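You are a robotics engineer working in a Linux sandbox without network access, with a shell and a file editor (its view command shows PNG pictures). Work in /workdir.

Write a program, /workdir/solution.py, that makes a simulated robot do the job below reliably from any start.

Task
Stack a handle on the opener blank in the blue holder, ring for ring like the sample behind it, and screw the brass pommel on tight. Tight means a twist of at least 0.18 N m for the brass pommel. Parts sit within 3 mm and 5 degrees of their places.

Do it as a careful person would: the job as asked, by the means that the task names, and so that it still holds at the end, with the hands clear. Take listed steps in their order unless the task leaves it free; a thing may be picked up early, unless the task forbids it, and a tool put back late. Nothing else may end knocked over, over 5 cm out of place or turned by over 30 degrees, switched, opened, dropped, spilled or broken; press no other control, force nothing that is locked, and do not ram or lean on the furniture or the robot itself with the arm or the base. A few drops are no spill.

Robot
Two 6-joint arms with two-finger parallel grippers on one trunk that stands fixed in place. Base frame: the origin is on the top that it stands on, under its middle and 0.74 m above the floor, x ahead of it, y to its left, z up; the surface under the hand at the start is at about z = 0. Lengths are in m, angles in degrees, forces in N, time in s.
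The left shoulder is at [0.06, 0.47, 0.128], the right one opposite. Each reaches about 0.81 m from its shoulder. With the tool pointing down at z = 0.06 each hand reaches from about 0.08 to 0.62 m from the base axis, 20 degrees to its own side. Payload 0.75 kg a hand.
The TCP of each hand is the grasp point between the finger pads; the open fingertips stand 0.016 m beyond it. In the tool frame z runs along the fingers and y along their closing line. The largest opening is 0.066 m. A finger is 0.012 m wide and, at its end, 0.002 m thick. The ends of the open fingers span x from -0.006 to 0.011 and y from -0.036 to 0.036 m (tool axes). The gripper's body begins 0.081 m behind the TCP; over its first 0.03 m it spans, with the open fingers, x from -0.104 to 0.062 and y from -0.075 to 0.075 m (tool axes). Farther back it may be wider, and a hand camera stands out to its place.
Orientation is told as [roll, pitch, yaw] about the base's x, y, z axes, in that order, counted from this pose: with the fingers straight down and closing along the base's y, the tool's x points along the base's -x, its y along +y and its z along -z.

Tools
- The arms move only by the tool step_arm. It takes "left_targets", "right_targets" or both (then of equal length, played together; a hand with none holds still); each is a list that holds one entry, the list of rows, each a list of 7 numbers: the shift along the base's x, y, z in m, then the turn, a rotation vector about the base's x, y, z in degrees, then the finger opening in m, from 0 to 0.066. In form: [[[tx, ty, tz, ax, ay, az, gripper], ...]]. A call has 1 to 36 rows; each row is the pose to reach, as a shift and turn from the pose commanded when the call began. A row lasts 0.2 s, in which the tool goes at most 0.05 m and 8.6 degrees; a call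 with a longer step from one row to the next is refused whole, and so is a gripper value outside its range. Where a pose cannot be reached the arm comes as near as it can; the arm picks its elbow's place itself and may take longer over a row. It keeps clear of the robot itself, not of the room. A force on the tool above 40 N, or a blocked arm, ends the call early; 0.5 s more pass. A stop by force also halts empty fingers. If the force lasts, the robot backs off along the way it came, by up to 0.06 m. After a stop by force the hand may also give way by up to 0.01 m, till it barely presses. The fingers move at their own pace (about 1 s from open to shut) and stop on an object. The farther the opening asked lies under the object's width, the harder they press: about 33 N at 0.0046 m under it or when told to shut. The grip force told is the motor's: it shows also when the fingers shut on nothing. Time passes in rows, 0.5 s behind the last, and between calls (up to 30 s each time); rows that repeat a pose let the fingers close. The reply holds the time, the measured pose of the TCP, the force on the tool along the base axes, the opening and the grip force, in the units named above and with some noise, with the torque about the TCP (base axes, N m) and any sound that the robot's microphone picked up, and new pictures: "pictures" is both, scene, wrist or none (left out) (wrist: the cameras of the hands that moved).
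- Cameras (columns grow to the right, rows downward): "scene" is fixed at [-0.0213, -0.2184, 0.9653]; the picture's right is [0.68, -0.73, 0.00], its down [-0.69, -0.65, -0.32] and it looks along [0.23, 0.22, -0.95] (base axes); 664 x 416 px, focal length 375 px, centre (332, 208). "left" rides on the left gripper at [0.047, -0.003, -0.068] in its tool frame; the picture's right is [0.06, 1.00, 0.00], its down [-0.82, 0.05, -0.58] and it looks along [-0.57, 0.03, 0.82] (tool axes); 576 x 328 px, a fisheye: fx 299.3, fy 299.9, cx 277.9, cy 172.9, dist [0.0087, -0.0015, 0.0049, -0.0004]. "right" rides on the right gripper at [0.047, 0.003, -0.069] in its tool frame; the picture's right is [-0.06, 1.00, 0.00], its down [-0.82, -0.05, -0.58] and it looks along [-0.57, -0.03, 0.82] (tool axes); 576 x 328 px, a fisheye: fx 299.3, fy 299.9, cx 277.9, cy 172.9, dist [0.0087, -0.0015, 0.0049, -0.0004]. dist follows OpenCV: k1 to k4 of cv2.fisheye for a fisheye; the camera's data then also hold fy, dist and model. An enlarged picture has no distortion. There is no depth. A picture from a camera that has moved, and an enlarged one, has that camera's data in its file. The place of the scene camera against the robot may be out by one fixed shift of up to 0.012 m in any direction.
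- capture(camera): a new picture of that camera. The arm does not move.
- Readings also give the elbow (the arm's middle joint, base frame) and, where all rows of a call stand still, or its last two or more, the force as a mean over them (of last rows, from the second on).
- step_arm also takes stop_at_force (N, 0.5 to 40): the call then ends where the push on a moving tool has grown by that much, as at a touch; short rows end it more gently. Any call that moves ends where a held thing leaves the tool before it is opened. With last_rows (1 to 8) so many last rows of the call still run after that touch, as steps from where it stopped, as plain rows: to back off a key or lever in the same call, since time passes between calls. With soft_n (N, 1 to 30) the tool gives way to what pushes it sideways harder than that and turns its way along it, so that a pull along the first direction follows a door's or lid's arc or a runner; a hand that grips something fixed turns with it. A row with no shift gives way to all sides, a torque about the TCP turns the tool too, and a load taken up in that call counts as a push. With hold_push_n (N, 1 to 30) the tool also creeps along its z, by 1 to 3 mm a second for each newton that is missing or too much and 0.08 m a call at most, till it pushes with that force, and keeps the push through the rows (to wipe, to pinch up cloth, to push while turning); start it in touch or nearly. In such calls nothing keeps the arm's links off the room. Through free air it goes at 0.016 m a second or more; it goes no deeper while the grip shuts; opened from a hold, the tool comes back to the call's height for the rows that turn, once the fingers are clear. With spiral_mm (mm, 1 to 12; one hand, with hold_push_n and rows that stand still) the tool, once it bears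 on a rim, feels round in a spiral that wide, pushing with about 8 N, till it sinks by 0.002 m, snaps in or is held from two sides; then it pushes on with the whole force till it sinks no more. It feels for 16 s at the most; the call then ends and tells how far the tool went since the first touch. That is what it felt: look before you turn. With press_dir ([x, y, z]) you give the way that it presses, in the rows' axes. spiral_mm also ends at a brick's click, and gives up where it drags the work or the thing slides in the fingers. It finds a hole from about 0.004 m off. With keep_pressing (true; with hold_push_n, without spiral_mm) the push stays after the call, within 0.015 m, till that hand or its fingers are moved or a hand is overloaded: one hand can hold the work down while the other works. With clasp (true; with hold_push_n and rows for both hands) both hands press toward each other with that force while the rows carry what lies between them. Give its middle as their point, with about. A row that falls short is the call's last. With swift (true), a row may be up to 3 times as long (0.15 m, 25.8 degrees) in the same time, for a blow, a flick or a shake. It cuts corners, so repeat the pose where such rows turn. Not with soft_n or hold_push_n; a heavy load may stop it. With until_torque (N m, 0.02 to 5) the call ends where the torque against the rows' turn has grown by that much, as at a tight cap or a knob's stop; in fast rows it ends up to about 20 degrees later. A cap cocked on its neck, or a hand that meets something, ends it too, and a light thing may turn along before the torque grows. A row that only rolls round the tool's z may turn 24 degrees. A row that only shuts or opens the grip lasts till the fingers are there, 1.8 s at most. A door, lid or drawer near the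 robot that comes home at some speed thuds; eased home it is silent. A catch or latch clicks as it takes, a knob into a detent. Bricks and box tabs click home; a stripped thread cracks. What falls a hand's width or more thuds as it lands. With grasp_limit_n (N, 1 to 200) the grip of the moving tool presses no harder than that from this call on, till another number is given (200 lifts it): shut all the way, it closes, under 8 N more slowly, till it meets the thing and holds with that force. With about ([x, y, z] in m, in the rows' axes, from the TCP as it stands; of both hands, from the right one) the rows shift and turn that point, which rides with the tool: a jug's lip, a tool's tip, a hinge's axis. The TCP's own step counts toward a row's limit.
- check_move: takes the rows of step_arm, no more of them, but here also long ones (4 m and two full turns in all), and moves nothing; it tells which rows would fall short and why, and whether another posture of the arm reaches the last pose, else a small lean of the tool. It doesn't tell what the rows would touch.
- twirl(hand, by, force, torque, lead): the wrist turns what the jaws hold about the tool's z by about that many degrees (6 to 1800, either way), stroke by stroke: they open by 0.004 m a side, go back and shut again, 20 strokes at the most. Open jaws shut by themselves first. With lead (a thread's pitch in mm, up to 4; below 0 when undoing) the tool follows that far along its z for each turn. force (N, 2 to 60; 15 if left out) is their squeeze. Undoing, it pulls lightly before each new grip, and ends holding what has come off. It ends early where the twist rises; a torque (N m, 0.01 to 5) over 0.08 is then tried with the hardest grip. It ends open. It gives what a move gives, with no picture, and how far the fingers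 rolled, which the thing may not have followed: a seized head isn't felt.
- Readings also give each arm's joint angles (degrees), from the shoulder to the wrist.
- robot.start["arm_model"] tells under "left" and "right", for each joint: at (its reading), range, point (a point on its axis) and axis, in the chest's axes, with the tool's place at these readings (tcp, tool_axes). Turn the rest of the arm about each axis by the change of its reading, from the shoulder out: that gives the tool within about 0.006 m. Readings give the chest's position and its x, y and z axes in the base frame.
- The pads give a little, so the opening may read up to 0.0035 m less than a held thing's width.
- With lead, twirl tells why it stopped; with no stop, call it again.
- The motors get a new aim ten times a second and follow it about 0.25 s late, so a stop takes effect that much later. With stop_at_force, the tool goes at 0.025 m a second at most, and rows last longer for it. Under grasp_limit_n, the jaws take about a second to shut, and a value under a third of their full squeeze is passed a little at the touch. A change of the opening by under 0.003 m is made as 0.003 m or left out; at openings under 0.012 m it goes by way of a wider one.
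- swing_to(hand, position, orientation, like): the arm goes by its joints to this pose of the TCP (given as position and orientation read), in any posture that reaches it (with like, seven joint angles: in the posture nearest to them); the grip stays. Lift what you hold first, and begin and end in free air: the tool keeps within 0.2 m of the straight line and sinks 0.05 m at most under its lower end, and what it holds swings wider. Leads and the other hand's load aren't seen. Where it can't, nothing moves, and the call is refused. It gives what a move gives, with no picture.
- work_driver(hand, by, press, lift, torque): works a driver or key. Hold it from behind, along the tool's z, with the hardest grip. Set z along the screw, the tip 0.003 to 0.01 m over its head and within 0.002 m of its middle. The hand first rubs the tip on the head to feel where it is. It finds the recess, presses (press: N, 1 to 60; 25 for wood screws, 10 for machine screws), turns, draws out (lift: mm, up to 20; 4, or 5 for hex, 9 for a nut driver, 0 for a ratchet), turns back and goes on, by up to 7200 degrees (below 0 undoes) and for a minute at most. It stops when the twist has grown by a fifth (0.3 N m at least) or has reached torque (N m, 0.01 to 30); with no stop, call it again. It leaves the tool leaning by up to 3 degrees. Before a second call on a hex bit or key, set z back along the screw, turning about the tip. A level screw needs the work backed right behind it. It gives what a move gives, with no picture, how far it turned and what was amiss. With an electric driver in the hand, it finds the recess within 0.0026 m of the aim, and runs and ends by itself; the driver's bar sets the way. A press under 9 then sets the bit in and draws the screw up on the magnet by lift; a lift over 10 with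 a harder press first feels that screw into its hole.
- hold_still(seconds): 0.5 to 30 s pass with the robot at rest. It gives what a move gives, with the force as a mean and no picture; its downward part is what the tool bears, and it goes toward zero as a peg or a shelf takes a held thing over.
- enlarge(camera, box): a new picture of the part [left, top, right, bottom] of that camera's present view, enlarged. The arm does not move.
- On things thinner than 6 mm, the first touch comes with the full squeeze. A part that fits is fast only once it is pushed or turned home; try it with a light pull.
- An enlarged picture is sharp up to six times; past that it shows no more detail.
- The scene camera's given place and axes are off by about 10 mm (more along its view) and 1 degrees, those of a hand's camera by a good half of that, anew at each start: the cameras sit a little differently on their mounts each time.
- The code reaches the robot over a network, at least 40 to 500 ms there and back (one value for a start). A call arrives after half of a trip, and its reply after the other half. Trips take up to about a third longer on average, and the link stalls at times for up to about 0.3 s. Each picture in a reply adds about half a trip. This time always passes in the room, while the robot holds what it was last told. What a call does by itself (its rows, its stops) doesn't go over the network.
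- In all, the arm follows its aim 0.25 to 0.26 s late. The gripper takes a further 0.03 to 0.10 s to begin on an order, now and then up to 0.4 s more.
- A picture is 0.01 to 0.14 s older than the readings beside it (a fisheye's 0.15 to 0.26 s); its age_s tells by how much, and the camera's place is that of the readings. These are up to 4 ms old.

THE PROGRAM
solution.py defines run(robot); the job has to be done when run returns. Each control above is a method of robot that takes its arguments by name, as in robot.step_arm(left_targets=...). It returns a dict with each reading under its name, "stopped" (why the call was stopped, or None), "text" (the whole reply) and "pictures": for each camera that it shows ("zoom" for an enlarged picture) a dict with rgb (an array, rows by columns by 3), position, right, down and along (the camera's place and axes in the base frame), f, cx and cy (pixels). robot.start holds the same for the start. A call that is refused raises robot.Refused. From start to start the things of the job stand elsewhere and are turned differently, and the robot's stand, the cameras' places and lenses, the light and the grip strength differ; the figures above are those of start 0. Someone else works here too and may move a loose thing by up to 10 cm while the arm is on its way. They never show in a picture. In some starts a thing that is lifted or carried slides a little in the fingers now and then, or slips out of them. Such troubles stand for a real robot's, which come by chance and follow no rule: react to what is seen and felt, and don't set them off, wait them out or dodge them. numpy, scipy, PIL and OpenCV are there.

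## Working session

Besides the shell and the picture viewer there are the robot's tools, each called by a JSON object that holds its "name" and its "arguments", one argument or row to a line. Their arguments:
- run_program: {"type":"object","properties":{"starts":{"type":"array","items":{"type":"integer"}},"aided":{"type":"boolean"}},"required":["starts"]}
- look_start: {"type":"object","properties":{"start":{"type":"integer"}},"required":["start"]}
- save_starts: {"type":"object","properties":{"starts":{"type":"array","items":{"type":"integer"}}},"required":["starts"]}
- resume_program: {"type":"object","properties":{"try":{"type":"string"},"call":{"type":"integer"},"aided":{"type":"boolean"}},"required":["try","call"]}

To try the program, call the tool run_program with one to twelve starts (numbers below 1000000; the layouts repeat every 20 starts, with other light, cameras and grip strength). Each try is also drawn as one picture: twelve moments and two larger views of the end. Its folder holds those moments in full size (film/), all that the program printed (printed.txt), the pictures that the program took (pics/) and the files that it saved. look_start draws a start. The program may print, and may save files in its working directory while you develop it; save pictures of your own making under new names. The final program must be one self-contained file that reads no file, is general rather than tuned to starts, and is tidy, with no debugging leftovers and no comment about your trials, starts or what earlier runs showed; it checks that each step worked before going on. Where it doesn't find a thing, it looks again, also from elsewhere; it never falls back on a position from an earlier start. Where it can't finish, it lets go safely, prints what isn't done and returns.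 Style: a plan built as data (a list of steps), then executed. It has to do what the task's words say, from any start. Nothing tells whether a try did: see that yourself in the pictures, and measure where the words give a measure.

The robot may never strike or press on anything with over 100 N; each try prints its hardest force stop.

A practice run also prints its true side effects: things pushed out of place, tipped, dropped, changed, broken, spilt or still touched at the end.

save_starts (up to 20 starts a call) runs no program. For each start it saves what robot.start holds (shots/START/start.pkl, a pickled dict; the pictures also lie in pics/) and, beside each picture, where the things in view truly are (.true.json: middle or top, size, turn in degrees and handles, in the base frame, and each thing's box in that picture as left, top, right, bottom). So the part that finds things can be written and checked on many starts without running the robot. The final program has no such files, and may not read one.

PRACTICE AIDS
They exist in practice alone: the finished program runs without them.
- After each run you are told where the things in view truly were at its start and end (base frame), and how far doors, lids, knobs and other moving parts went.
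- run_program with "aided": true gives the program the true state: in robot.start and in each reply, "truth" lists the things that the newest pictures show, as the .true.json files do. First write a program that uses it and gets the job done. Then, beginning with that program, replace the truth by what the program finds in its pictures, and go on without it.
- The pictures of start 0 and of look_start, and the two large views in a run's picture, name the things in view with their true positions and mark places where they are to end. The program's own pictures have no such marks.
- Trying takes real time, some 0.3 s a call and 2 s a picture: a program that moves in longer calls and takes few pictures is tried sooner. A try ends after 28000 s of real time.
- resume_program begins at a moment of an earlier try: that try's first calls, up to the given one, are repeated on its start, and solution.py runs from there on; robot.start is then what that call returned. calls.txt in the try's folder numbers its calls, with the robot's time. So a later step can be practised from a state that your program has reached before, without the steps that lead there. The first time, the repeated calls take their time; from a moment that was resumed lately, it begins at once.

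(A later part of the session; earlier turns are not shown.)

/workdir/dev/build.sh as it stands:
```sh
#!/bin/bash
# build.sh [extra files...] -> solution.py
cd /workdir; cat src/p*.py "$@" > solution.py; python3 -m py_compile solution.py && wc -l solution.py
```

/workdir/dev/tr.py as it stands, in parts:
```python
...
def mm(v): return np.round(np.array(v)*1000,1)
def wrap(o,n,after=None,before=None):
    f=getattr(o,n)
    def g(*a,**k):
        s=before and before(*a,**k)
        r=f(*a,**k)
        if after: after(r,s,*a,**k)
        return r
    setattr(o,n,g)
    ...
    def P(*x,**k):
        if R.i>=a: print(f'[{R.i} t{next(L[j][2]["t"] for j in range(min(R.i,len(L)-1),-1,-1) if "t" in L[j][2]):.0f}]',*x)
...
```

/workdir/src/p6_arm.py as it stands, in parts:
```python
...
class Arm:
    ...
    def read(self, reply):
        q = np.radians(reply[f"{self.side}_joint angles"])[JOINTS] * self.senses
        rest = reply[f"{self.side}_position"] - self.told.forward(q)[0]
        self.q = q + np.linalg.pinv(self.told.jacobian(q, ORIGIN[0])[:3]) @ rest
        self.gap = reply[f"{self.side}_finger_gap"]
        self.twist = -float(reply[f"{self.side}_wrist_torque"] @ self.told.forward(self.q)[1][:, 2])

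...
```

```bash
cd /workdir; cat src/pa*.py; cat dev/droptest.py; cat dev/rec.py
```

```text
# ---------------------------------------------------------------- building the handle

# Twists in N m; the doubt covers the friction and the noise in the wrist's reading.
SEATING_TWIST, TIGHT, TWIST_DOUBT, AMPLE_TWIST = 0.1, 0.18, 0.06, 0.28
PITCH, MOST_TURNS = 0.001, 6
FIRM_GAP, AJAR = 0.0235, 0.04
POMMEL_IN_HAND = np.array([0.0018, 0, 0.0098])


class Job(Hands):
    """The steps of the job."""

    def __init__(self, robot):
        super().__init__(robot)
        self.pattern = ()
        self.screwer = self.pommel = self.plumb = None
        self.seated = False

    def read_sample(self):
        """Read the sample's rings from different sides until two readings agree."""
        bench, readings = self.bench, []
        for turned in (0, 25, -25, 45, -45):
            arm, view = self.face(bench.sample[0], lambda arm: heading(bench.sample[1][:, 0]) + turned)
            pose = view and self.sight(arm, view, SAMPLE, bench.sample)
            if pose is not None:
                bench.sample = pose
                kinds = read_handle(view, pose)
                if kinds and kinds in readings:
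                    self.pattern = kinds
                    return
                readings.append(kinds)
        raise Setback("the sample can't be read")

    def measure_load(self, arm, view):
        """Find how the part now lies in the fingers."""
        outline, expected = part_outline(arm.load.kind), compose(arm.tool, arm.load.pose)
        edges, best = edges_of(arm.load.kind, view), None
        for pitch, depth in product((0, 0.2, -0.2, 0.45, -0.45), (0, 0.004, -0.004)):
            start = nudged(expected, np.r_[depth * unit(expected[0] - view.pose[0]), pitch * arm.tool[1][:, 1]])
            fit = edges.fit(outline, edges.align(outline, start, 0.008)[0], [0.003] * 3 + [0.1] * 3)
            if best is None or fit.support > best.support + 0.02:
                best = fit
            if best.support > 0.7:
                break
        if best.support < 0.45:
            raise Setback(f"the {arm.load.kind} doesn't show in the fingers")
        if arm.load.kind == POMMEL:
            square = best.pose[0], arm.tool[1] @ TOOL_DOWN
            fit = best_of(edges.fits_near(outline, square, [0.003] * 3 + [0.001] * 3, 0.003, (0.002, -0.002)))
            if fit.support > best.support - 0.07 or degrees_between(best.pose[1][:, 2], square[1][:, 2]) < 7:
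                best = fit
        arm.load = replace(arm.load, pose=compose(invert(arm.tool), best.pose))
        view.cover(place(best.pose, outline(place(invert(best.pose), view.pose[0]))[0]), 2)

    def measure_tip(self, arm, view):
        """Find the rod's end; the blank has some play in its holder."""
        outline, expected = tip_outline(ROD_TOP - self.bench.stack_top), (self.rod_end(arm), np.eye(3))

        def merit(fit):
            return fit.support * min(1, fit.seen + 0.55)

        fits = view.fits_near(outline, expected, UPRIGHT_SPREAD, 0.012, (0, 0.005, -0.005, 0.01, -0.01))
        likeliest = max(fits, key=merit).pose
        for rise in np.arange(-0.012, 0.021, 0.004):
            fits += view.fits_near(outline, shifted(likeliest, rise * UP), UPRIGHT_SPREAD, 0.002, [0])
        fit = max(fits, key=merit)
        arm.rod_drift = fit.pose[0] - self.bench.tip
        if fit.support < 0.72 or fit.seen < 0.9 or norm(arm.rod_drift) > 0.022:
            arm.rod_drift = None
            raise Setback("the rod's end doesn't show")

    def line_up(self, arm):
        """Bring the held part just over the rod's end; return the tool's attitude there."""
        for look in range(3):
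            approach = self.rod_approach(arm, arm.load)
            if approach is None:
                raise Setback(f"the {arm.load.kind} can't be brought to the rod as it is held")
            yaw, hover = approach
            change = difference(hover, arm.tool)
            if look and norm(change[:3]) < 0.016 and norm(change[3:]) < np.radians(10):
                break
            self.travel(arm, arm.linkage.inverse(hover), hold=2)
            view = arm.look((self.rod_end(arm) + place(arm.tool, arm.load.pose[0])) / 2, 100)
            self.measure_load(arm, view)
            self.measure_tip(arm, view)
        if not is_square(arm.load):
            raise Setback("the pommel has turned in the fingers")
        axes = upright(arm.load, yaw)
        near = carrying(arm.load, axes, self.rod_end(arm) + 0.0045 * UP)
        arm.slide(shifted(near, 0.005 * UP), near, step=0.007)
        if not arm.settle(near, underside(arm.load), 0.0007, 0.002):
            raise Setback(f"the {arm.load.kind} doesn't come to rest over the rod")
        return axes

    def enter(self, arm, depth):
        """Put the held part's hole over the rod's end, this deep."""
        self.misses += 1
        axes, load, tip = self.line_up(arm), arm.load, self.rod_end(arm)
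        entered = carrying(load, axes, tip - depth * UP)
        try:
            arm.slide(entered, step=0.004)
            if arm.miss(entered, underside(load))[2] > depth - 0.004:
                arm.steer(entered, underside(load))
            self.measure_load(arm, arm.look(place(arm.tool, load.pose[0]), 90))
            if (tip - place(arm.tool, underside(arm.load)))[2] < 0.0025 or degrees_between(load.axis, arm.load.axis) > 9:
                raise Setback(f"the {load.kind} caught on the rod's end")
        except Setback:
            arm.slide(shifted(arm.tool, 0.025 * UP), step=0.008)
            raise
        self.misses = 0

    def lower(self, arm):
        """Guide the ring down the rod as far as the fingers may go, let it go and return a picture of the stack."""
        bench, load, axes = self.bench, arm.load, arm.tool[1]
        points = bench.holder[0] + np.arange(bench.stack_top + 0.002, ROD_TOP - 0.006, 0.001)[:, None] * UP
        q = arm.linkage.inverse((points - axes @ underside(load), np.tile(axes, (len(points), 1, 1))))
        barred = ~arm.can_take(q) | (clearance(arm.body(q, 0.022), bench.obstacles()) < 0.002)
        arm.load = None
        if not barred[-1:].all():
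            with suppress(Halt):
                lowest = points[np.flatnonzero(barred).max(initial=-1) + 1]
                arm.slide(carrying(load, axes, lowest + arm.rod_drift), step=0.011)
        arm.jaws(AJAR)
        view = arm.look(bench.holder[0] + arm.rod_drift + (bench.stack_top + HEIGHT[load.kind]) * UP, 90)
        arm.slide(shifted(arm.tool, 0.035 * unit(axes[:, 0] * [1, 1, 0]) + 0.012 * UP), step=0.02)
        return view

    def view_handle(self, turned):
        """A picture of the handle from the side, with its pose taken from the holder, and its light; or None twice."""
        holder = self.bench.holder
        arm, view = self.face(holder[0], lambda arm: arm.bearing(holder[0]) + turned)
        pose = view and self.sight(arm, view, HOLDER, holder)
        if pose is None:
            return None, None
        view.pose = shifted(view.pose, holder[0] - pose[0])
        return view, arm.level

    def has_landed(self, kind):
        """Whether a ring that left the fingers at the rod lies on the stack."""
        bench = self.bench
        if kind not in self.last_seen or norm((self.last_seen[kind] - bench.tip)[:2]) > 0.04:
            return False
        views = (self.view_handle(turned) for turned in (0, 40, -40))
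        return any(tops_stack(view, level, kind, bench.holder[0] + bench.stack_top * UP) for view, level in views if view)

    def stack(self, kind):
        """Put a ring on the rod and see that it lies on the stack."""
        bench = self.bench
        if not self.has_landed(kind):
            arm = self.fetch(kind)
            self.enter(arm, 0.006)
            self.last_seen[kind] = bench.tip
            view = self.lower(arm)
            if not tops_stack(view, arm.level, kind, bench.holder[0] + arm.rod_drift + bench.stack_top * UP):
                raise Setback(f"the {kind} doesn't show on the stack")
        del self.last_seen[kind]
        bench.stacked.append(kind)

    def roll_range(self, arm):
        """The last joint's angles between which the hand can turn on the spot."""
        angles = np.radians(np.arange(-165, 166, 15))
        q = np.c_[np.tile(arm.q[:5], (len(angles), 1)), angles]
        obstacles = self.bench.obstacles()
        room = clearance(arm.body(q, AJAR), obstacles[obstacles[:, -1] > 0.21])
        barred = angles[room < min(0.02, np.median(room))]
        return barred[barred < arm.q[5]].max(initial=-np.pi) + 0.3, barred[barred > arm.q[5]].min(initial=np.pi) - 0.3

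    def find_pommel(self, arm):
        """Find the pommel on the rod between the open fingers; tell whether it is there."""
        outline, expected = part_outline(POMMEL), (self.pommel, np.eye(3))
        for attempt in range(2):
            if attempt:
                arm.slide(shifted(arm.tool, 0.008 * UP), step=0.004)
            view = arm.look(self.pommel, 90)
            fits = view.yellowness.fits_near(outline, expected, [0.005, 0.005, 0.002] + [0.001] * 3, 0.008,
                                             (0, 0.002, -0.002, 0.005, -0.005))
            fit = max(fits, key=lambda fit: fit.support - 30 * abs(fit.pose[0][2] - self.pommel[2]))
            if fit.support > 0.5 and has_face_of(view, arm.level, POMMEL, fit.pose):
                self.pommel = fit.pose[0]
                return True
        return False

    def grip_pommel(self, arm):
        """Centre the open hand on the pommel and grip."""
        axes = attitude(heading(-arm.tool[1][:, 0]), 0)
        arm.opening = AJAR
        if not arm.settle((self.pommel - axes @ POMMEL_IN_HAND, axes), POMMEL_IN_HAND, 0.0011, 0.0011):
            raise Setback("the hand doesn't come to rest round the pommel")
        arm.jaws(0)
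        if not FIRM_GAP < arm.gap < 0.028:
            self.wind_back(arm)
            raise Setback("the fingers didn't close on the pommel")

    def wind_back(self, arm):
        """Let the pommel go and turn the hand back, after a miss to other flutes; tell whether the pommel is there."""
        arm.jaws(AJAR)
        arm.roll(self.roll_range(arm)[0] + np.radians(10) * (self.misses % 3) - arm.q[5], 23)
        return self.find_pommel(arm)

    def stroke(self, arm):
        """Turn the gripped pommel as far as the wrist goes or till it seats; return by how many turns."""
        start = arm.q[5]
        try:
            arm.roll(np.clip(self.roll_range(arm)[1] - start, 0, np.radians(320)), 9, until_torque=SEATING_TWIST)
            self.seated = arm.gap < FIRM_GAP
        except Halt:
            self.seated = True
        turns = (arm.q[5] - start) / (2 * np.pi)
        self.pommel = self.pommel - PITCH * turns * UP
        return turns

    def start_pommel(self):
        """Set the pommel on the rod, start it on its thread and see that it stays there."""
        arm = self.screwer = self.fetch(POMMEL)
        self.enter(arm, 0.007)
        self.pommel, self.last_seen[POMMEL] = place(arm.tool, arm.load.pose[0]), self.bench.tip
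        arm.load = None
        self.stroke(arm)
        if not self.wind_back(arm):
            self.withdraw(arm)
            raise Setback("the pommel didn't stay on the rod")
        self.plumb = self.pommel

    def run_down(self):
        """Turn the pommel, stroke by stroke, till it seats."""
        arm, turns = self.screwer, 0
        while not self.seated:
            if turns > MOST_TURNS:
                raise Setback("the pommel doesn't seat")
            self.grip_pommel(arm)
            turns += max(0.15, self.stroke(arm))
            self.wind_back(arm)

    def tighten(self):
        """Turn the seated pommel on in small steps, till the twist is ample or the fingers begin to slip."""
        self.run_down()
        arm, felt = self.screwer, [0.0]
        self.grip_pommel(arm)
        with suppress(Halt):
            while len(felt) < 15 and max(felt) - 0.05 < felt[-1] < AMPLE_TWIST and arm.gap > FIRM_GAP:
                before = arm.twist
                arm.roll(np.radians(3), 4)
                felt.append((before + arm.twist) / 2)
        print("DBG twists", np.round(felt, 2).tolist())
        if max(felt) < TIGHT + TWIST_DOUBT:
            self.seated, self.misses = max(felt) > SEATING_TWIST, self.misses + 1
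            self.wind_back(arm)
            raise Setback(f"the twist rose to only {max(felt):.2f} N m")

    def straighten(self):
        """See that the twist hasn't left the blank wedged aslant in its holder, or stand it up."""
        arm = self.screwer
        if not self.wind_back(arm):
            raise Setback("the pommel doesn't show on the rod")
        lean = (self.pommel - self.plumb) * [1, 1, 0]
        print("DBG lean", (1000 * (self.pommel - self.plumb)).round(1), (1000 * (self.plumb - self.rod_end(arm))).round(1))
        if norm(lean) > 0.002:
            self.grip_pommel(arm)
            self.pommel = self.pommel - lean - 0.001 * UP
            arm.slide((self.pommel - arm.tool[1] @ POMMEL_IN_HAND, arm.tool[1]), step=0.002)
            raise Setback(f"the handle leant by {1000 * norm(lean):.0f} mm")
        self.withdraw(arm)

    def compare(self):
        """See from the side that the handle reads like the sample."""
        views = (self.view_handle(turned)[0] for turned in (0, 40, -40))
        if not any(read_handle(view, self.bench.holder) == self.pattern for view in views if view):
            raise Setback("the handle doesn't look like the sample")

    def withdraw(self, arm):
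        """Open a hand and lift it off whatever it was round."""
        arm.jaws(max(AJAR, arm.opening))
        arm.slide(shifted(arm.tool, 0.025 * UP))

    def clear_hands(self):
        """Set down what the hands may still hold, and park them."""
        for arm in sorted(self.arms, key=lambda arm: arm.parked):
            if arm.load is not None:
                self.set_down(arm)
            elif arm is self.screwer and norm(arm.tool[0] - self.rod_end(arm)) < 0.03:
                self.withdraw(arm)
            self.park(arm)

    def recover(self):
        """Take stock after a setback."""
        for arm in self.arms:
            if arm.load is not None and arm.gap < 0.02:
                self.last_seen[arm.load.kind] = arm.tool[0]
                arm.load = None


# ---------------------------------------------------------------- the plan

@dataclass(frozen=True)
class Step:
    aim: str
    action: object
    arguments: tuple = ()
    attempts: int = 3


def looking_plan(job):
    return [
        Step("check the hand cameras", job.seat_cameras),
        Step("find the boards, the holder and the sample", job.find_fixtures),
        Step("look over the left board", job.survey_with, ("left",)),
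        Step("look over the right board", job.survey_with, ("right",)),
        Step("read the sample", job.read_sample),
    ]


def building_plan(job):
    rings = job.pattern[:-1]
    return [
        *(Step(f"stack ring {number} ({kind})", job.stack, (kind,), 12) for number, kind in enumerate(rings, 1)),
        Step("start the pommel on the rod", job.start_pommel, attempts=12),
        Step("screw the pommel down", job.run_down, attempts=5),
        Step("tighten the pommel", job.tighten, attempts=5),
        Step("leave the handle upright", job.straighten, attempts=4),
        Step("compare the handle with the sample", job.compare, attempts=2),
    ]


def execute(job, plan):
    """Do the steps in their order, each as often as it takes and may; return the aims of those left undone."""
    for index, step in enumerate(plan):
        for _ in range(step.attempts):
            try:
                step.action(*step.arguments)
                break
            except (Setback, job.robot.Refused, ValueError, cv2.error) as setback:
                print(f"{step.aim}: {setback}")
                job.recover()
        else:
            return [step.aim for step in plan[index:]]
    return []


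def run(robot):
    job = Job(robot)
    undone = execute(job, looking_plan(job))
    if undone:
        undone += ["stack the rings", "screw the pommel on"]
    else:
        undone = execute(job, building_plan(job))
    undone += execute(job, [Step("clear the hands", job.clear_hands)])
    print("Not done: " + "; ".join(undone) if undone else "The handle is stacked and its pommel is tight.")

def run(robot):
    import pickle
    job = Job(robot); rng=np.random.default_rng(int(abs(robot.start['left_position'][0])*1e4))
    print(execute(job, looking_plan(job)[:4]))
    bench=job.bench
    for kind in [SLEEVE,"brass ferrule","leather washer","black spacer","leather washer","copper ring","white spacer","red spacer",POMMEL,"blue spacer","leather washer"]:
        try:
            if all(p.kind!=kind for p in bench.parts): job.search(kind,True)
            job.last_seen.clear()
            arm=job.take_up(kind,job.arms,lambda a:(20,26,32))
            if arm is None: print('no',kind); continue
            p=arm.tool[0]; goal=p+(bench.tip-p)*rng.uniform(.15,.65); goal[2]=rng.uniform(.1,.24)
            q=arm.linkage.inverse((goal,arm.tool[1]))
            if not arm.can_take(q): q=arm.linkage.inverse((goal,attitude(arm.bearing(goal),20)))
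            job.travel(arm,arm.lifted(arm.q,.12),hold=0)
            way=next(job.ways(arm,q)); arm.load=None
            n=len(way); arm.play(way[:max(1,n-3)]); arm.opening=.04; arm.play(way[max(1,n-3)-1:],1)
            print('dropped',kind,arm.tool[0].round(3))
        except Setback as e: print(kind,e); job.recover()
    def slim(v): return dict(png=cv2.imencode('.png',v.image.astype(np.uint8))[1],focal=v.focal,centre=v.centre,pose=v.pose,covered=cv2.imencode('.png',v.covered)[1])
    D=[]; b=dict(boards=list(bench.boards),holder=bench.holder,sample=bench.sample,stacked=[],parts=[(p.kind,p.pose,dict(p.doubt)) for p in bench.parts])
    job.scene(); T=robot.log[-1][2].get('truth')
    pts=[(bench.holder[0],.3,-30),(bench.holder[0],.4,40)]+[(p,.38,0) for p in lattice((0.05, 0.25, 0.45), (-0.36, -0.12, 0.12, 0.36), [0])]
    for point,dist,turned in pts:
        for arm in job.nearest_arms(point):
            try: v=job.overlook(arm,point,dist,turned)
            except Setback as e: print(e); continue
            if v is not None: D.append(dict(name='wide',view=slim(v),point=point,level=arm.level,bench=b,truth=T,i=len(robot.log),run='')); break
    for t in T or []:
        kind=next((k for k in HEIGHT if k in t['name']),None); c=np.array(t['centre'])
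        if kind and c[2]>-.1 and all(norm((p.pose[0]-c)[:2])>.02 for p in bench.parts):
            for arm in job.nearest_arms(c):
                ax=attitude(arm.bearing(c),20); q=arm.linkage.inverse((c-ax@[.004,0,.05],ax))
                if arm.can_take(q) and clearance(arm.body(q,.042),bench.obstacles())[0]>.008:
                    try: job.travel(arm,q,.042)
                    except Setback as e: print(e); continue
                    D.append(dict(name='close',view=slim(arm.look(c,105)),kind=kind,truth=t,level=arm.level,bench=b,i=len(robot.log),run='')); break
    pickle.dump(D,open('set.pkl','wb'))

import pickle as _pk, time as _tm, traceback as _tb
class _Rec:
    def __init__(s,r): s._r=r; s.start=r.start; s.Refused=r.Refused; s.log=[('start',{},s._slim(r.start))]
    def _slim(s,r):
        r=dict(r); r['pictures']={c:{**{k:v for k,v in p.items() if k!='rgb'},'png':cv2.imencode('.png',p['rgb'])[1]} for c,p in (r.get('pictures') or {}).items()}; return r
    def __getattr__(s,n):
        def f(**k):
            try: r=getattr(s._r,n)(**k)
            except s.Refused as e: s.log.append((n,k,{'refused':str(e)})); raise
            s.log.append((n,k,s._slim(r))); return r
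        return f
_run=run
def run(robot):
    r=_Rec(robot)
    try: _run(r)
    except Exception: _tb.print_exc()
    finally: _pk.dump(r.log,open('log.pkl','wb'))
```

```bash
cd /workdir; cp -r src tmp/src_v5; dev/build.sh dev/rec.py; python3 -m pyflakes solution.py 2>/dev/null | head
```

```text
2116 solution.py
```

{"name": "run_program", "arguments": {
  "starts": [22,25,26,28]
}}

```text
start 22: the program ran to its end; ended at 634 s after 346 calls; force stops 0; side effects: none; picture: runs/028_start22/film.png
truly, at the start (base frame, m): brass ferrule middle [0.105, 0.188, 0.023], turned -88.0 degrees; black spacer middle [0.104, -0.165, 0.02], turned -89.0 degrees; red spacer middle [0.049, 0.127, 0.02], turned -88.0 degrees; white spacer middle [0.164, -0.28, 0.02], turned -89.0 degrees; leather washer middle [0.161, 0.248, 0.022], turned -88.0 degrees; leather washer middle [0.106, -0.281, 0.022], turned -89.0 degrees; copper ring middle [0.045, 0.243, 0.02], turned -88.0 degrees; maple sleeve middle [0.077, -0.035, 0.01], turned -89.0 degrees; copper ring middle [0.162, -0.164, 0.02], turned -89.0 degrees; leather washer middle [0.165, 0.132, 0.022], turned -88.0 degrees; leather washer middle [0.22, -0.163, 0.022], turned -89.0 degrees; white spacer middle [0.105, -0.223, 0.02], turned -89.0 degrees; blue spacer middle [0.103, 0.245, 0.02], turned -88.0 degrees; black spacer middle [0.163, 0.19, 0.02], turned -88.0 degrees; brass pommel middle [0.167, -0.251, 0.018], turned 70.0 degrees; yellow spacer middle [0.222, -0.279, 0.02], turned -89.0 degrees
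truly, at the end (base frame, m): brass ferrule middle [0.2, 0.0, 0.082], turned -23.0 degrees; black spacer middle [0.2, 0.0, 0.18], turned -121.0 degrees; red spacer middle [0.2, 0.0, 0.094], turned -108.0 degrees; white spacer middle [0.2, 0.0, 0.17], turned -100.0 degrees; leather washer middle [0.2, 0.0, 0.154], turned -50.0 degrees; leather washer middle [0.2, 0.0, 0.106], turned -56.0 degrees; copper ring middle [0.2, 0.0, 0.147], turned -19.0 degrees; maple sleeve middle [0.2, 0.0, 0.135], turned -139.0 degrees; copper ring middle [0.2, 0.0, 0.122], turned -110.0 degrees; leather washer middle [0.2, 0.0, 0.163], turned -42.0 degrees; leather washer middle [0.2, 0.0, 0.115], turned -104.0 degrees; white spacer middle [0.2, 0.0, 0.099], turned -114.0 degrees; blue spacer middle [0.2, 0.0, 0.175], turned -32.0 degrees; black spacer middle [0.2, 0.0, 0.089], turned -53.0 degrees; brass pommel middle [0.2, 0.0, 0.192], turned 145.0 degrees; yellow spacer middle [0.221, -0.281, 0.02], turned -88.0 degrees
DBG twists [0.0, 0.05, 0.15, 0.16, 0.18, 0.22, 0.22, 0.22, 0.26, 0.29]
DBG lean [-0.3  0.1 -3.6] [-0.4 -0.   2.3]
The handle is stacked and its pommel is tight.

start 25: the program ran to its end; ended at 581 s after 362 calls; force stops 0; side effects: none; picture: runs/028_start25/film.png
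truly, at the start (base frame, m): brass ferrule middle [0.3, 0.21, 0.023], turned -95.0 degrees; black spacer middle [0.194, -0.187, 0.02], turned -59.0 degrees; red spacer middle [0.237, 0.157, 0.02], turned -95.0 degrees; white spacer middle [0.303, -0.257, 0.02], turned -59.0 degrees; leather washer middle [0.363, 0.263, 0.022], turned -95.0 degrees; leather washer middle [0.253, -0.287, 0.022], turned -59.0 degrees; copper ring middle [0.247, 0.272, 0.02], turned -95.0 degrees; maple sleeve middle [0.32, -0.017, 0.01], turned -174.0 degrees; copper ring middle [0.244, -0.158, 0.02], turned -59.0 degrees; leather washer middle [0.353, 0.147, 0.022], turned -95.0 degrees; leather washer middle [0.294, -0.128, 0.022], turned -59.0 degrees; white spacer middle [0.224, -0.237, 0.02], turned -59.0 degrees; blue spacer middle [0.305, 0.268, 0.02], turned -95.0 degrees; black spacer middle [0.358, 0.205, 0.02], turned -95.0 degrees; brass pommel middle [0.276, -0.185, 0.018], turned 122.0 degrees; green spacer middle [0.242, 0.215, 0.02], turned -95.0 degrees
truly, at the end (base frame, m): brass ferrule middle [0.25, 0.0, 0.082], turned -76.0 degrees; black spacer middle [0.25, 0.0, 0.18], turned -82.0 degrees; red spacer middle [0.25, 0.0, 0.094], turned -50.0 degrees; white spacer middle [0.25, 0.0, 0.17], turned 16.0 degrees; leather washer middle [0.25, 0.0, 0.154], turned -78.0 degrees; leather washer middle [0.25, 0.0, 0.106], turned 17.0 degrees; copper ring middle [0.25, 0.0, 0.122], turned -68.0 degrees; maple sleeve middle [0.25, 0.0, 0.135], turned -142.0 degrees; copper ring middle [0.25, 0.0, 0.147], turned -76.0 degrees; leather washer middle [0.25, 0.0, 0.163], turned -163.0 degrees; leather washer middle [0.25, 0.0, 0.115], turned -72.0 degrees; white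 spacer middle [0.25, 0.0, 0.099], turned -69.0 degrees; blue spacer middle [0.25, 0.0, 0.175], turned -71.0 degrees; black spacer middle [0.25, 0.0, 0.089], turned -72.0 degrees; brass pommel middle [0.25, 0.0, 0.192], turned -153.0 degrees; yellow spacer middle [0.353, -0.23, 0.02], turned -60.0 degrees
stack ring 8 (maple sleeve): the maple sleeve isn't where it was
stack ring 8 (maple sleeve): the maple sleeve isn't where it was
DBG twists [0.0, 0.13, 0.25, 0.25, 0.26, 0.29]
DBG lean [-0.3 -0.3 -3.1] [0.2 0.7 4.1]
The handle is stacked and its pommel is tight.

start 26: the program ran to its end; ended at 661 s after 374 calls; force stops 0; side effects: none; picture: runs/028_start26/film.png
truly, at the start (base frame, m): brass ferrule middle [0.165, 0.173, 0.023], turned -100.0 degrees; black spacer middle [0.117, -0.127, 0.02], turned -120.0 degrees; red spacer middle [0.097, 0.127, 0.02], turned -100.0 degrees; white spacer middle [0.109, -0.256, 0.02], turned -120.0 degrees; leather washer middle [0.232, 0.22, 0.022], turned -100.0 degrees; leather washer middle [0.059, -0.227, 0.022], turned -120.0 degrees; copper ring middle [0.118, 0.241, 0.02], turned -100.0 degrees; maple sleeve middle [0.342, -0.193, 0.01], turned 171.0 degrees; copper ring middle [0.167, -0.156, 0.02], turned -120.0 degrees; leather washer middle [0.211, 0.106, 0.022], turned -100.0 degrees; leather washer middle [0.217, -0.185, 0.022], turned -120.0 degrees; white spacer middle [0.088, -0.177, 0.02], turned -120.0 degrees; blue spacer middle [0.175, 0.23, 0.02], turned -100.0 degrees; black spacer middle [0.222, 0.163, 0.02], turned -100.0 degrees; brass pommel middle [0.153, -0.191, 0.022], turned 121.0 degrees; yellow spacer middle [0.16, -0.285, 0.02], turned -120.0 degrees
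truly, at the end (base frame, m): brass ferrule middle [0.2, -0.05, 0.082], turned -54.0 degrees; black spacer middle [0.2, -0.05, 0.18], turned -152.0 degrees; red spacer middle [0.2, -0.05, 0.094], turned -45.0 degrees; white spacer middle [0.2, -0.05, 0.17], turned -79.0 degrees; leather washer middle [0.2, -0.05, 0.154], turned -74.0 degrees; leather washer middle [0.2, -0.05, 0.115], turned -165.0 degrees; copper ring middle [0.2, -0.05, 0.147], turned -51.0 degrees; maple sleeve middle [0.2, -0.05, 0.135], turned -171.0 degrees; copper ring middle [0.2, -0.05, 0.122], turned -72.0 degrees; leather washer middle [0.2, -0.05, 0.163], turned -21.0 degrees; leather washer middle [0.2, -0.05, 0.106], turned -134.0 degrees; white spacer middle [0.2, -0.05, 0.099], turned -170.0 degrees; blue spacer middle [0.2, -0.05, 0.175], turned -63.0 degrees; black spacer middle [0.2, -0.05, 0.089], turned -62.0 degrees; brass pommel middle [0.2, -0.05, 0.192], turned -114.0 degrees; yellow spacer middle [0.16, -0.288, 0.02], turned -119.0 degrees
stack ring 8 (maple sleeve): the maple sleeve can't be reached as it lies
stack ring 8 (maple sleeve): no maple sleeve is found within reach
DBG twists [0.0, 0.09, 0.16, 0.12, 0.12, 0.1]
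tighten the pommel: the twist rose to only 0.16 N m
DBG twists [0.0, 0.03, 0.07, 0.1, 0.17, 0.18, 0.21, 0.23, 0.26, 0.29]
DBG lean [ 0.2 -0.2 -3.4] [-1.1 -0.4  2.1]
The handle is stacked and its pommel is tight.

start 28: the program ran to its end; ended at 611 s after 356 calls; force stops 0; side effects: none; picture: runs/028_start28/film.png
truly, at the start (base frame, m): brass ferrule middle [0.147, 0.163, 0.023], turned -91.0 degrees; black spacer middle [0.132, -0.189, 0.02], turned -60.0 degrees; red spacer middle [0.088, 0.106, 0.02], turned -91.0 degrees; white spacer middle [0.24, -0.261, 0.02], turned -60.0 degrees; leather washer middle [0.206, 0.22, 0.022], turned -91.0 degrees; leather washer middle [0.189, -0.29, 0.022], turned -60.0 degrees; copper ring middle [0.09, 0.222, 0.02], turned -91.0 degrees; maple sleeve middle [0.302, 0.069, 0.01], turned 54.0 degrees; copper ring middle [0.182, -0.16, 0.02], turned -60.0 degrees; leather washer middle [0.204, 0.104, 0.022], turned -91.0 degrees; leather washer middle [0.233, -0.132, 0.022], turned -60.0 degrees; white spacer middle [0.161, -0.239, 0.02], turned -60.0 degrees; blue spacer middle [0.148, 0.221, 0.02], turned -91.0 degrees; black spacer middle [0.205, 0.162, 0.02], turned -91.0 degrees; brass pommel middle [0.27, -0.293, 0.009], turned -152.0 degrees; left ring board middle [0.147, 0.163, 0.011], turned -91.0 degrees
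truly, at the end (base frame, m): brass ferrule middle [0.15, 0.0, 0.082], turned -49.0 degrees; black spacer middle [0.15, 0.0, 0.18], turned -79.0 degrees; red spacer middle [0.15, -0.001, 0.094], turned -67.0 degrees; white spacer middle [0.15, 0.0, 0.17], turned 19.0 degrees; leather washer middle [0.15, 0.0, 0.163], turned -99.0 degrees; leather washer middle [0.15, 0.0, 0.106], turned -57.0 degrees; copper ring middle [0.15, 0.0, 0.122], turned -39.0 degrees; maple sleeve middle [0.15, 0.0, 0.135], turned 61.0 degrees; copper ring middle [0.15, 0.0, 0.147], turned -72.0 degrees; leather washer middle [0.15, 0.0, 0.154], turned -59.0 degrees; leather washer middle [0.15, 0.0, 0.115], turned -67.0 degrees; white spacer middle [0.15, 0.0, 0.099], turned -70.0 degrees; blue spacer middle [0.15, 0.0, 0.175], turned -54.0 degrees; black spacer middle [0.15, 0.0, 0.089], turned -53.0 degrees; brass pommel middle [0.15, 0.0, 0.192], turned 91.0 degrees; yellow spacer middle [0.289, -0.233, 0.02], turned -60.0 degrees
stack ring 3 (red spacer): the red spacer caught on the rod's end
DBG twists [0.0, 0.09, 0.21, 0.22, 0.23, 0.26, 0.28]
DBG lean [ 0.2 -0.  -3.3] [-0.1  0.2  3.8]
The handle is stacked and its pommel is tight.
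```

```bash
cd /workdir/dev; cat tr.py; cat lg.py; cat pv.py
```

```text
"""tr.py RUN from to : replay the run's own solution with a trace"""
from dv import *
import types,io,contextlib
def module(run,own=True):
    d=sorted(glob.glob(f'/workdir/runs/{run}*/log.pkl'),key=len)[0][:-8]
    src=open(d+'/solution.py').read() if own else ''.join(open(f).read() for f in sorted(glob.glob('/workdir/src/p*.py')))
    if 'import pickle as _pk' in src: src=src[:src.index('import pickle as _pk')]
    src=src.replace("    job = Job(robot)","    global job; job = Job(robot)")
    M=types.ModuleType('m'); sys.modules['m']=M; exec(compile(src,d+'/solution.py','exec'),M.__dict__); return M
def mm(v): return np.round(np.array(v)*1000,1)
def wrap(o,n,after=None,before=None):
    f=getattr(o,n)
    def g(*a,**k):
        s=before and before(*a,**k)
        r=f(*a,**k)
        if after: after(r,s,*a,**k)
        return r
    setattr(o,n,g)
def trace(run,a=0,b=9999,own=True,level=2,hook=None):
    M=module(run,own); L=load(run); R=Replay(L[:b+1])
    def P(*x,**k):
        if R.i>=a: print(f'[{R.i} t{next(L[j][2]["t"] for j in range(min(R.i,len(L)-1),-1,-1) if "t" in L[j][2]):.0f}]',*x)
    M.print=lambda *x:P('!!',*x); M.P=P; M.R=R
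    if level>1: wrap(M.Arm,'play',lambda r,s,arm,path,*x,**k:P(' play',arm.side[0],len(path),'err',mm(arm.tool[0]-arm.linkage.forward(path[-1])[0]),'dq',np.degrees(arm.q-path[-1]).round(2),'move',np.degrees(path[-1]-s).round(2)),lambda arm,*x,**k:arm.q)
    wrap(M.Arm,'settle',lambda r,s,arm,goal,pt,*x:P('settle',r,mm(arm.miss(goal,pt))))
    wrap(M.Job,'inspect',lambda r,s,J,arm,p:P('inspect',arm.side[0],r.kind,mm(r.pose[0]),'tilt %.0f'%degrees_between(r.axis,UP),'drift',mm(arm.drift)))
    wrap(M.Job,'pick',None,lambda J,g,t:P('PICK',g.arm.side[0],g.part.kind,mm(g.part.pose[0]),'cost %.2f'%g.cost,'tilt %.0f'%degrees_between(-g.pose[1][:,2],UP),'mid',mm(place(invert(g.pose),g.part.pose[0])),'tilts',t))
    wrap(M.Job,'measure_load',lambda r,s,J,arm,v:P('load',mm(arm.load.pose[0]),arm.load.axis.round(2),'was',mm(s.pose[0]),s.axis.round(2)),lambda J,arm,v:arm.load)
    wrap(M.Job,'measure_tip',lambda r,s,J,*x:P('tip',mm(J.rod_end(x[0]) if hasattr(J,'rod_end') else J.bench.tip)))
    wrap(M.Job,'set_down',None,lambda J,arm,*x:P('SET DOWN',arm.side))
    wrap(M.Job,'search',None,lambda J,*x,**k:P('SEARCH',x,k))
    if hook: hook(M,P)
    try: M.run(R)
    except End as e: print('End',e)
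    return M,L
if __name__=='__main__':
    A=sys.argv[2:]; trace(sys.argv[1],int(A[0]) if A else 0,int(A[1]) if A[1:] else 9999,level=int(A[2]) if A[2:] else 2)
from dv import *
L=load(sys.argv[1]); a=int(sys.argv[2]); b=int(sys.argv[3]) if len(sys.argv)>3 else 9999; side='left'
for i,(n,k,r) in enumerate(L):
    for h in('left','right'):
        if h+'_targets' in k or k.get('hand')==h: side=h
    if not a<=i<=b: continue
    if 't' not in r or side+'_position' not in r: print(i,n,str(r.get('refused',''))); continue
    rows=k.get(side+'_targets',[[]])[0]
    print(i,n[:5],side[0],'%.1f'%r['t'],len(rows),np.round(np.array(r[side+'_position'])*1000,1),np.round(r[side+'_orientation']).astype(int),'F',np.round(r[side+'_contact_force']).astype(int),'gap %.1f g%.0f'%(r[side+'_finger_gap']*1000,r[side+'_gripper_force']),r['stopped'] or '',[x for x in r['text'].split('\n') if 'sound' in x.lower() or 'heard' in x.lower()])
"""pv.py RUN:i,j,k ... : raw pictures by call number"""
from dv import *
ims=[]
for arg in sys.argv[1:]:
    run,idx=arg.split(':'); L=load(run)
    for i in map(int,idx.split(',')):
        for c,p in (L[i][2].get('pictures') or {}).items():
            im=p['rgb'].copy(); cv2.putText(im,f'{run[4:]} {i}',(5,25),0,.8,(255,0,255),2); ims.append(im)
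mont(ims,'/workdir/tmp/m.png',4 if len(ims)>6 else 3,450 if len(ims)>6 else 560)
```

View /workdir/runs/028_start25/film.png

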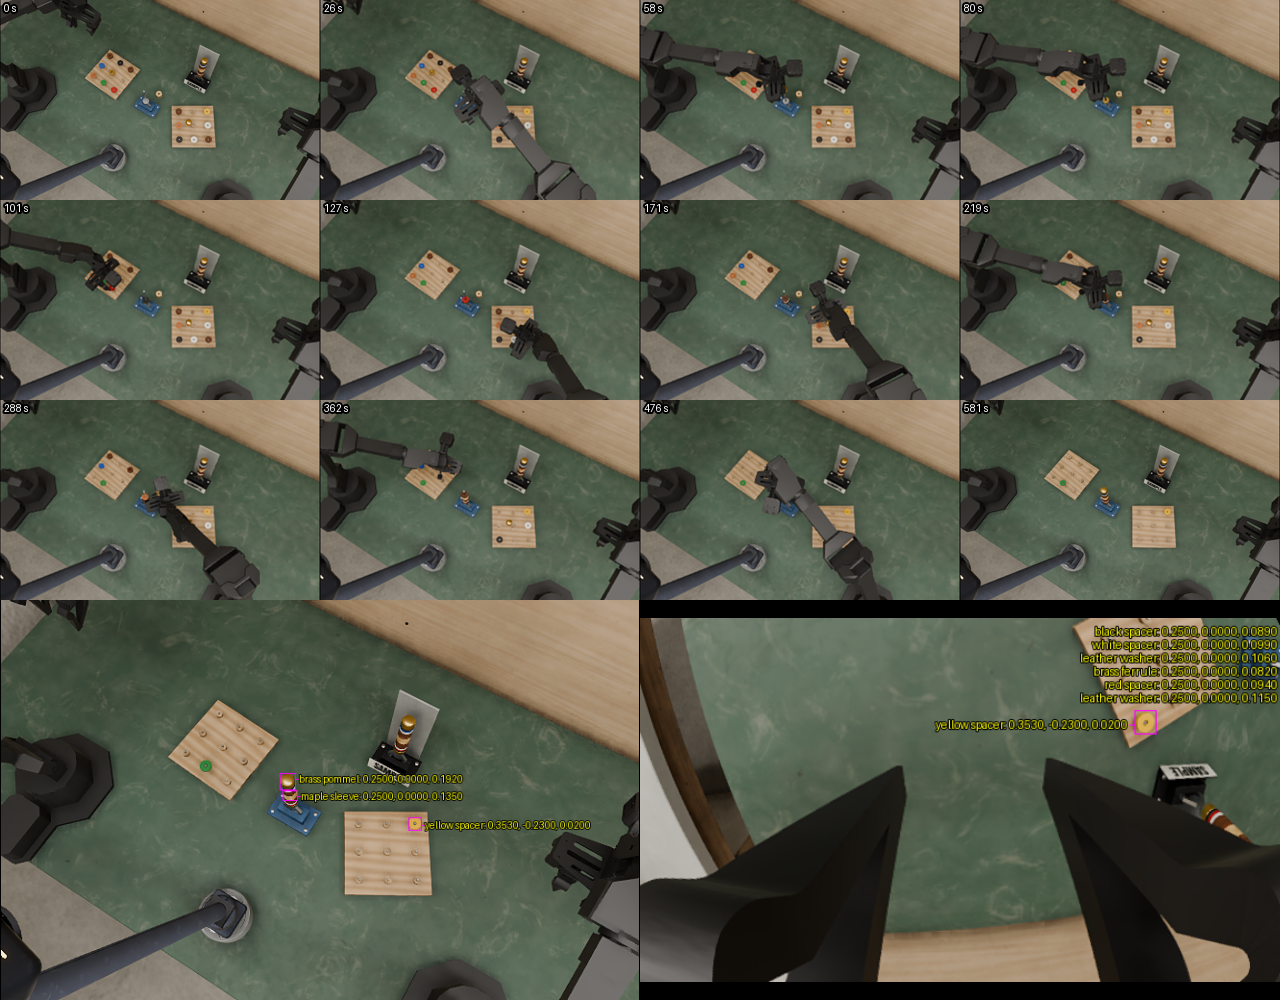

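```bash
cd /workdir/dev; python3 - <<'E'
s=open('tr.py').read()
s=s.replace("lambda J,g,t:P('PICK'","lambda J,g:P('PICK'").replace(",'tilts',t))",",'tilts',g.tilts))")
s=s.replace("    if hook: hook","    wrap(M.Job,'look_closer',None,lambda J,*x,**k:P('CLOSER',mm(x[0]),x[1]))\n    if hook: hook")
open('tr.py','w').write(s)
E
(python3 tr.py 028_start25 0 215 1 | grep -n -i -B3 -A12 "sleeve" | head -70) & (python3 tr.py 028_start26 0 215 1 | grep -i -B2 -A6 "sleeve" > /workdir/tmp/t26.txt); wait; echo ------; cat /workdir/tmp/t26.txt | head -60
```

```text
54-[144 t212] tip [242.3   7.2 195.6]
55-[146 t215] settle True [ 0.6 -0.1 -0.5]
56-[148 t217] load [ 4.3 -0.   9.9] [-0.35 -0.01 -0.94] was [ 4.3 -0.   9.9] [-0.35 -0.02 -0.94]
57:[152 t222] PICK r maple sleeve [309.7 -16.5  10. ] cost 0.84 tilt 20 mid [ 4.  0. 11.] tilts [20, 26, 32, 38, 45, 54, 63]
58:[155 t230] inspect r maple sleeve [309.7 -16.5  10. ] tilt 0 drift [ 1.4  0.3 -0.5]
59:[157 t233] !! stack ring 8 (maple sleeve): the maple sleeve isn't where it was
60:[157 t233] SEARCH ('maple sleeve',) {'thorough': True}
61:[159 t238] PICK r maple sleeve [311.5 -14.7  10. ] cost 1.20 tilt 20 mid [ 4. -0. 11.] tilts [20, 26, 32, 38, 45, 54, 63]
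62:[161 t244] !! stack ring 8 (maple sleeve): the maple sleeve isn't where it was
63:[161 t244] SEARCH ('maple sleeve',) {'thorough': True}
64:[163 t249] PICK r maple sleeve [310.9 -14.9  10. ] cost 1.66 tilt 32 mid [ 4. -0. 11.] tilts [20, 26, 32, 38, 45, 54, 63]
65:[165 t253] inspect r maple sleeve [310.9 -14.9  10. ] tilt 0 drift [-0.1 -2.  -0.6]
66:[167 t261] inspect r maple sleeve [310.9 -14.9  10. ] tilt 0 drift [ 1.   1.5 -0.5]
67:[170 t276] inspect r maple sleeve [310.9 -14.9  10. ] tilt 0 drift [-2.5 -1.7 -1.7]
68-[172 t284] settle True [-0.4  0.3  0.4]
69-[177 t293] load [ 6.3 -0.1 20.7] [-0.71 -0.01 -0.71] was [ 6.4  0.  20.7] [-0.71 -0.   -0.71]
70-[177 t293] tip [241.2   0.6 191.2]
71-[178 t294] settle True [ 0.4 -0.2  0.1]
72-[180 t296] load [ 6.3 -0.1 20.7] [-0.71 -0.01 -0.71] was [ 6.3 -0.1 20.7] [-0.71 -0.01 -0.71]
73-[184 t301] PICK r copper ring [ 235.5 -156.5   19.5] cost 0.32 tilt 20 mid [ 4.  0. 13.] tilts [20, 26, 32, 38, 45, 54, 63]
74-[186 t304] inspect r copper ring [ 235.5 -156.5   19.5] tilt 0 drift [-0.3 -1.6 -0.3]
75-[188 t308] inspect r copper ring [ 235.5 -156.5   19.5] tilt 0 drift [ 0.8 -2.2 -0.9]
76-[189 t310] settle True [0.5 0.4 0. ]
77-[194 t316] load [ 4.4 -0.2 11.3] [-0.34  0.   -0.94] was [ 4.2 -0.  11.5] [-0.34  0.   -0.94]
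78-[194 t316] tip [241.1   1.2 192.1]
79-[195 t318] settle True [ 0.3 -0.5 -0.3]
------
[144 t224] settle True [-0.1  0.6  0. ]
[146 t226] load [ 6.2 -0.6 14.3] [-0.33 -0.   -0.94] was [ 6.2 -0.6 14.4] [-0.33 -0.   -0.94]
[150 t231] SEARCH ('maple sleeve',) {'thorough': True}
[152 t234] CLOSER [328.1  48.9  10. ] maple sleeve
[155 t242] CLOSER [48.3  2.  10. ] maple sleeve
[162 t263] PICK r maple sleeve [ 345.  -192.5   10. ] cost 1.66 tilt 32 mid [ 4. -0. 11.] tilts [20, 26, 32, 38, 45, 54, 63]
[164 t269] inspect r maple sleeve [ 345.  -192.5   10. ] tilt 0 drift [-2.5 -1.  -0.6]
[164 t269] !! stack ring 8 (maple sleeve): the maple sleeve can't be reached as it lies
[164 t269] !! stack ring 8 (maple sleeve): no maple sleeve is found within reach
[164 t269] SEARCH ('maple sleeve',) {'thorough': True}
[166 t302] CLOSER [328.1  50.   10. ] maple sleeve
[172 t319] PICK r maple sleeve [ 342.7 -192.1   10. ] cost 1.44 tilt 20 mid [ 4.  0. 11.] tilts [20, 26, 32, 38, 45, 54, 63]
[175 t328] inspect r maple sleeve [ 342.7 -192.1   10. ] tilt 0 drift [0.  0.2 0.1]
[177 t336] inspect r maple sleeve [ 342.7 -192.1   10. ] tilt 0 drift [ 1.1 -1.8 -0.5]
[178 t338] settle True [-0.1 -0.2  1.1]
[183 t345] load [ 5.1 -0.7 11.4] [-0.44 -0.   -0.9 ] was [ 5.4  0.  11.1] [-0.44 -0.   -0.9 ]
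[183 t345] tip [201.6 -49.7 192. ]
[186 t349] settle True [-0.1  0.2  0.7]
[188 t351] load [ 5.1 -0.8 11.4] [-0.44 -0.   -0.9 ] was [ 5.1 -0.7 11.4] [-0.44 -0.   -0.9 ]
[192 t356] PICK l copper ring [118.1 242.5  11.5] cost 2.12 tilt 20 mid [ 7. -0. 15.] tilts [20, 26, 32, 38, 45, 54, 63]
```

```bash
cd /workdir/dev; python3 pv.py 028_start25:155,157,161,165 028_start26:151,153,156,164,166
```

```text
(no output)
```

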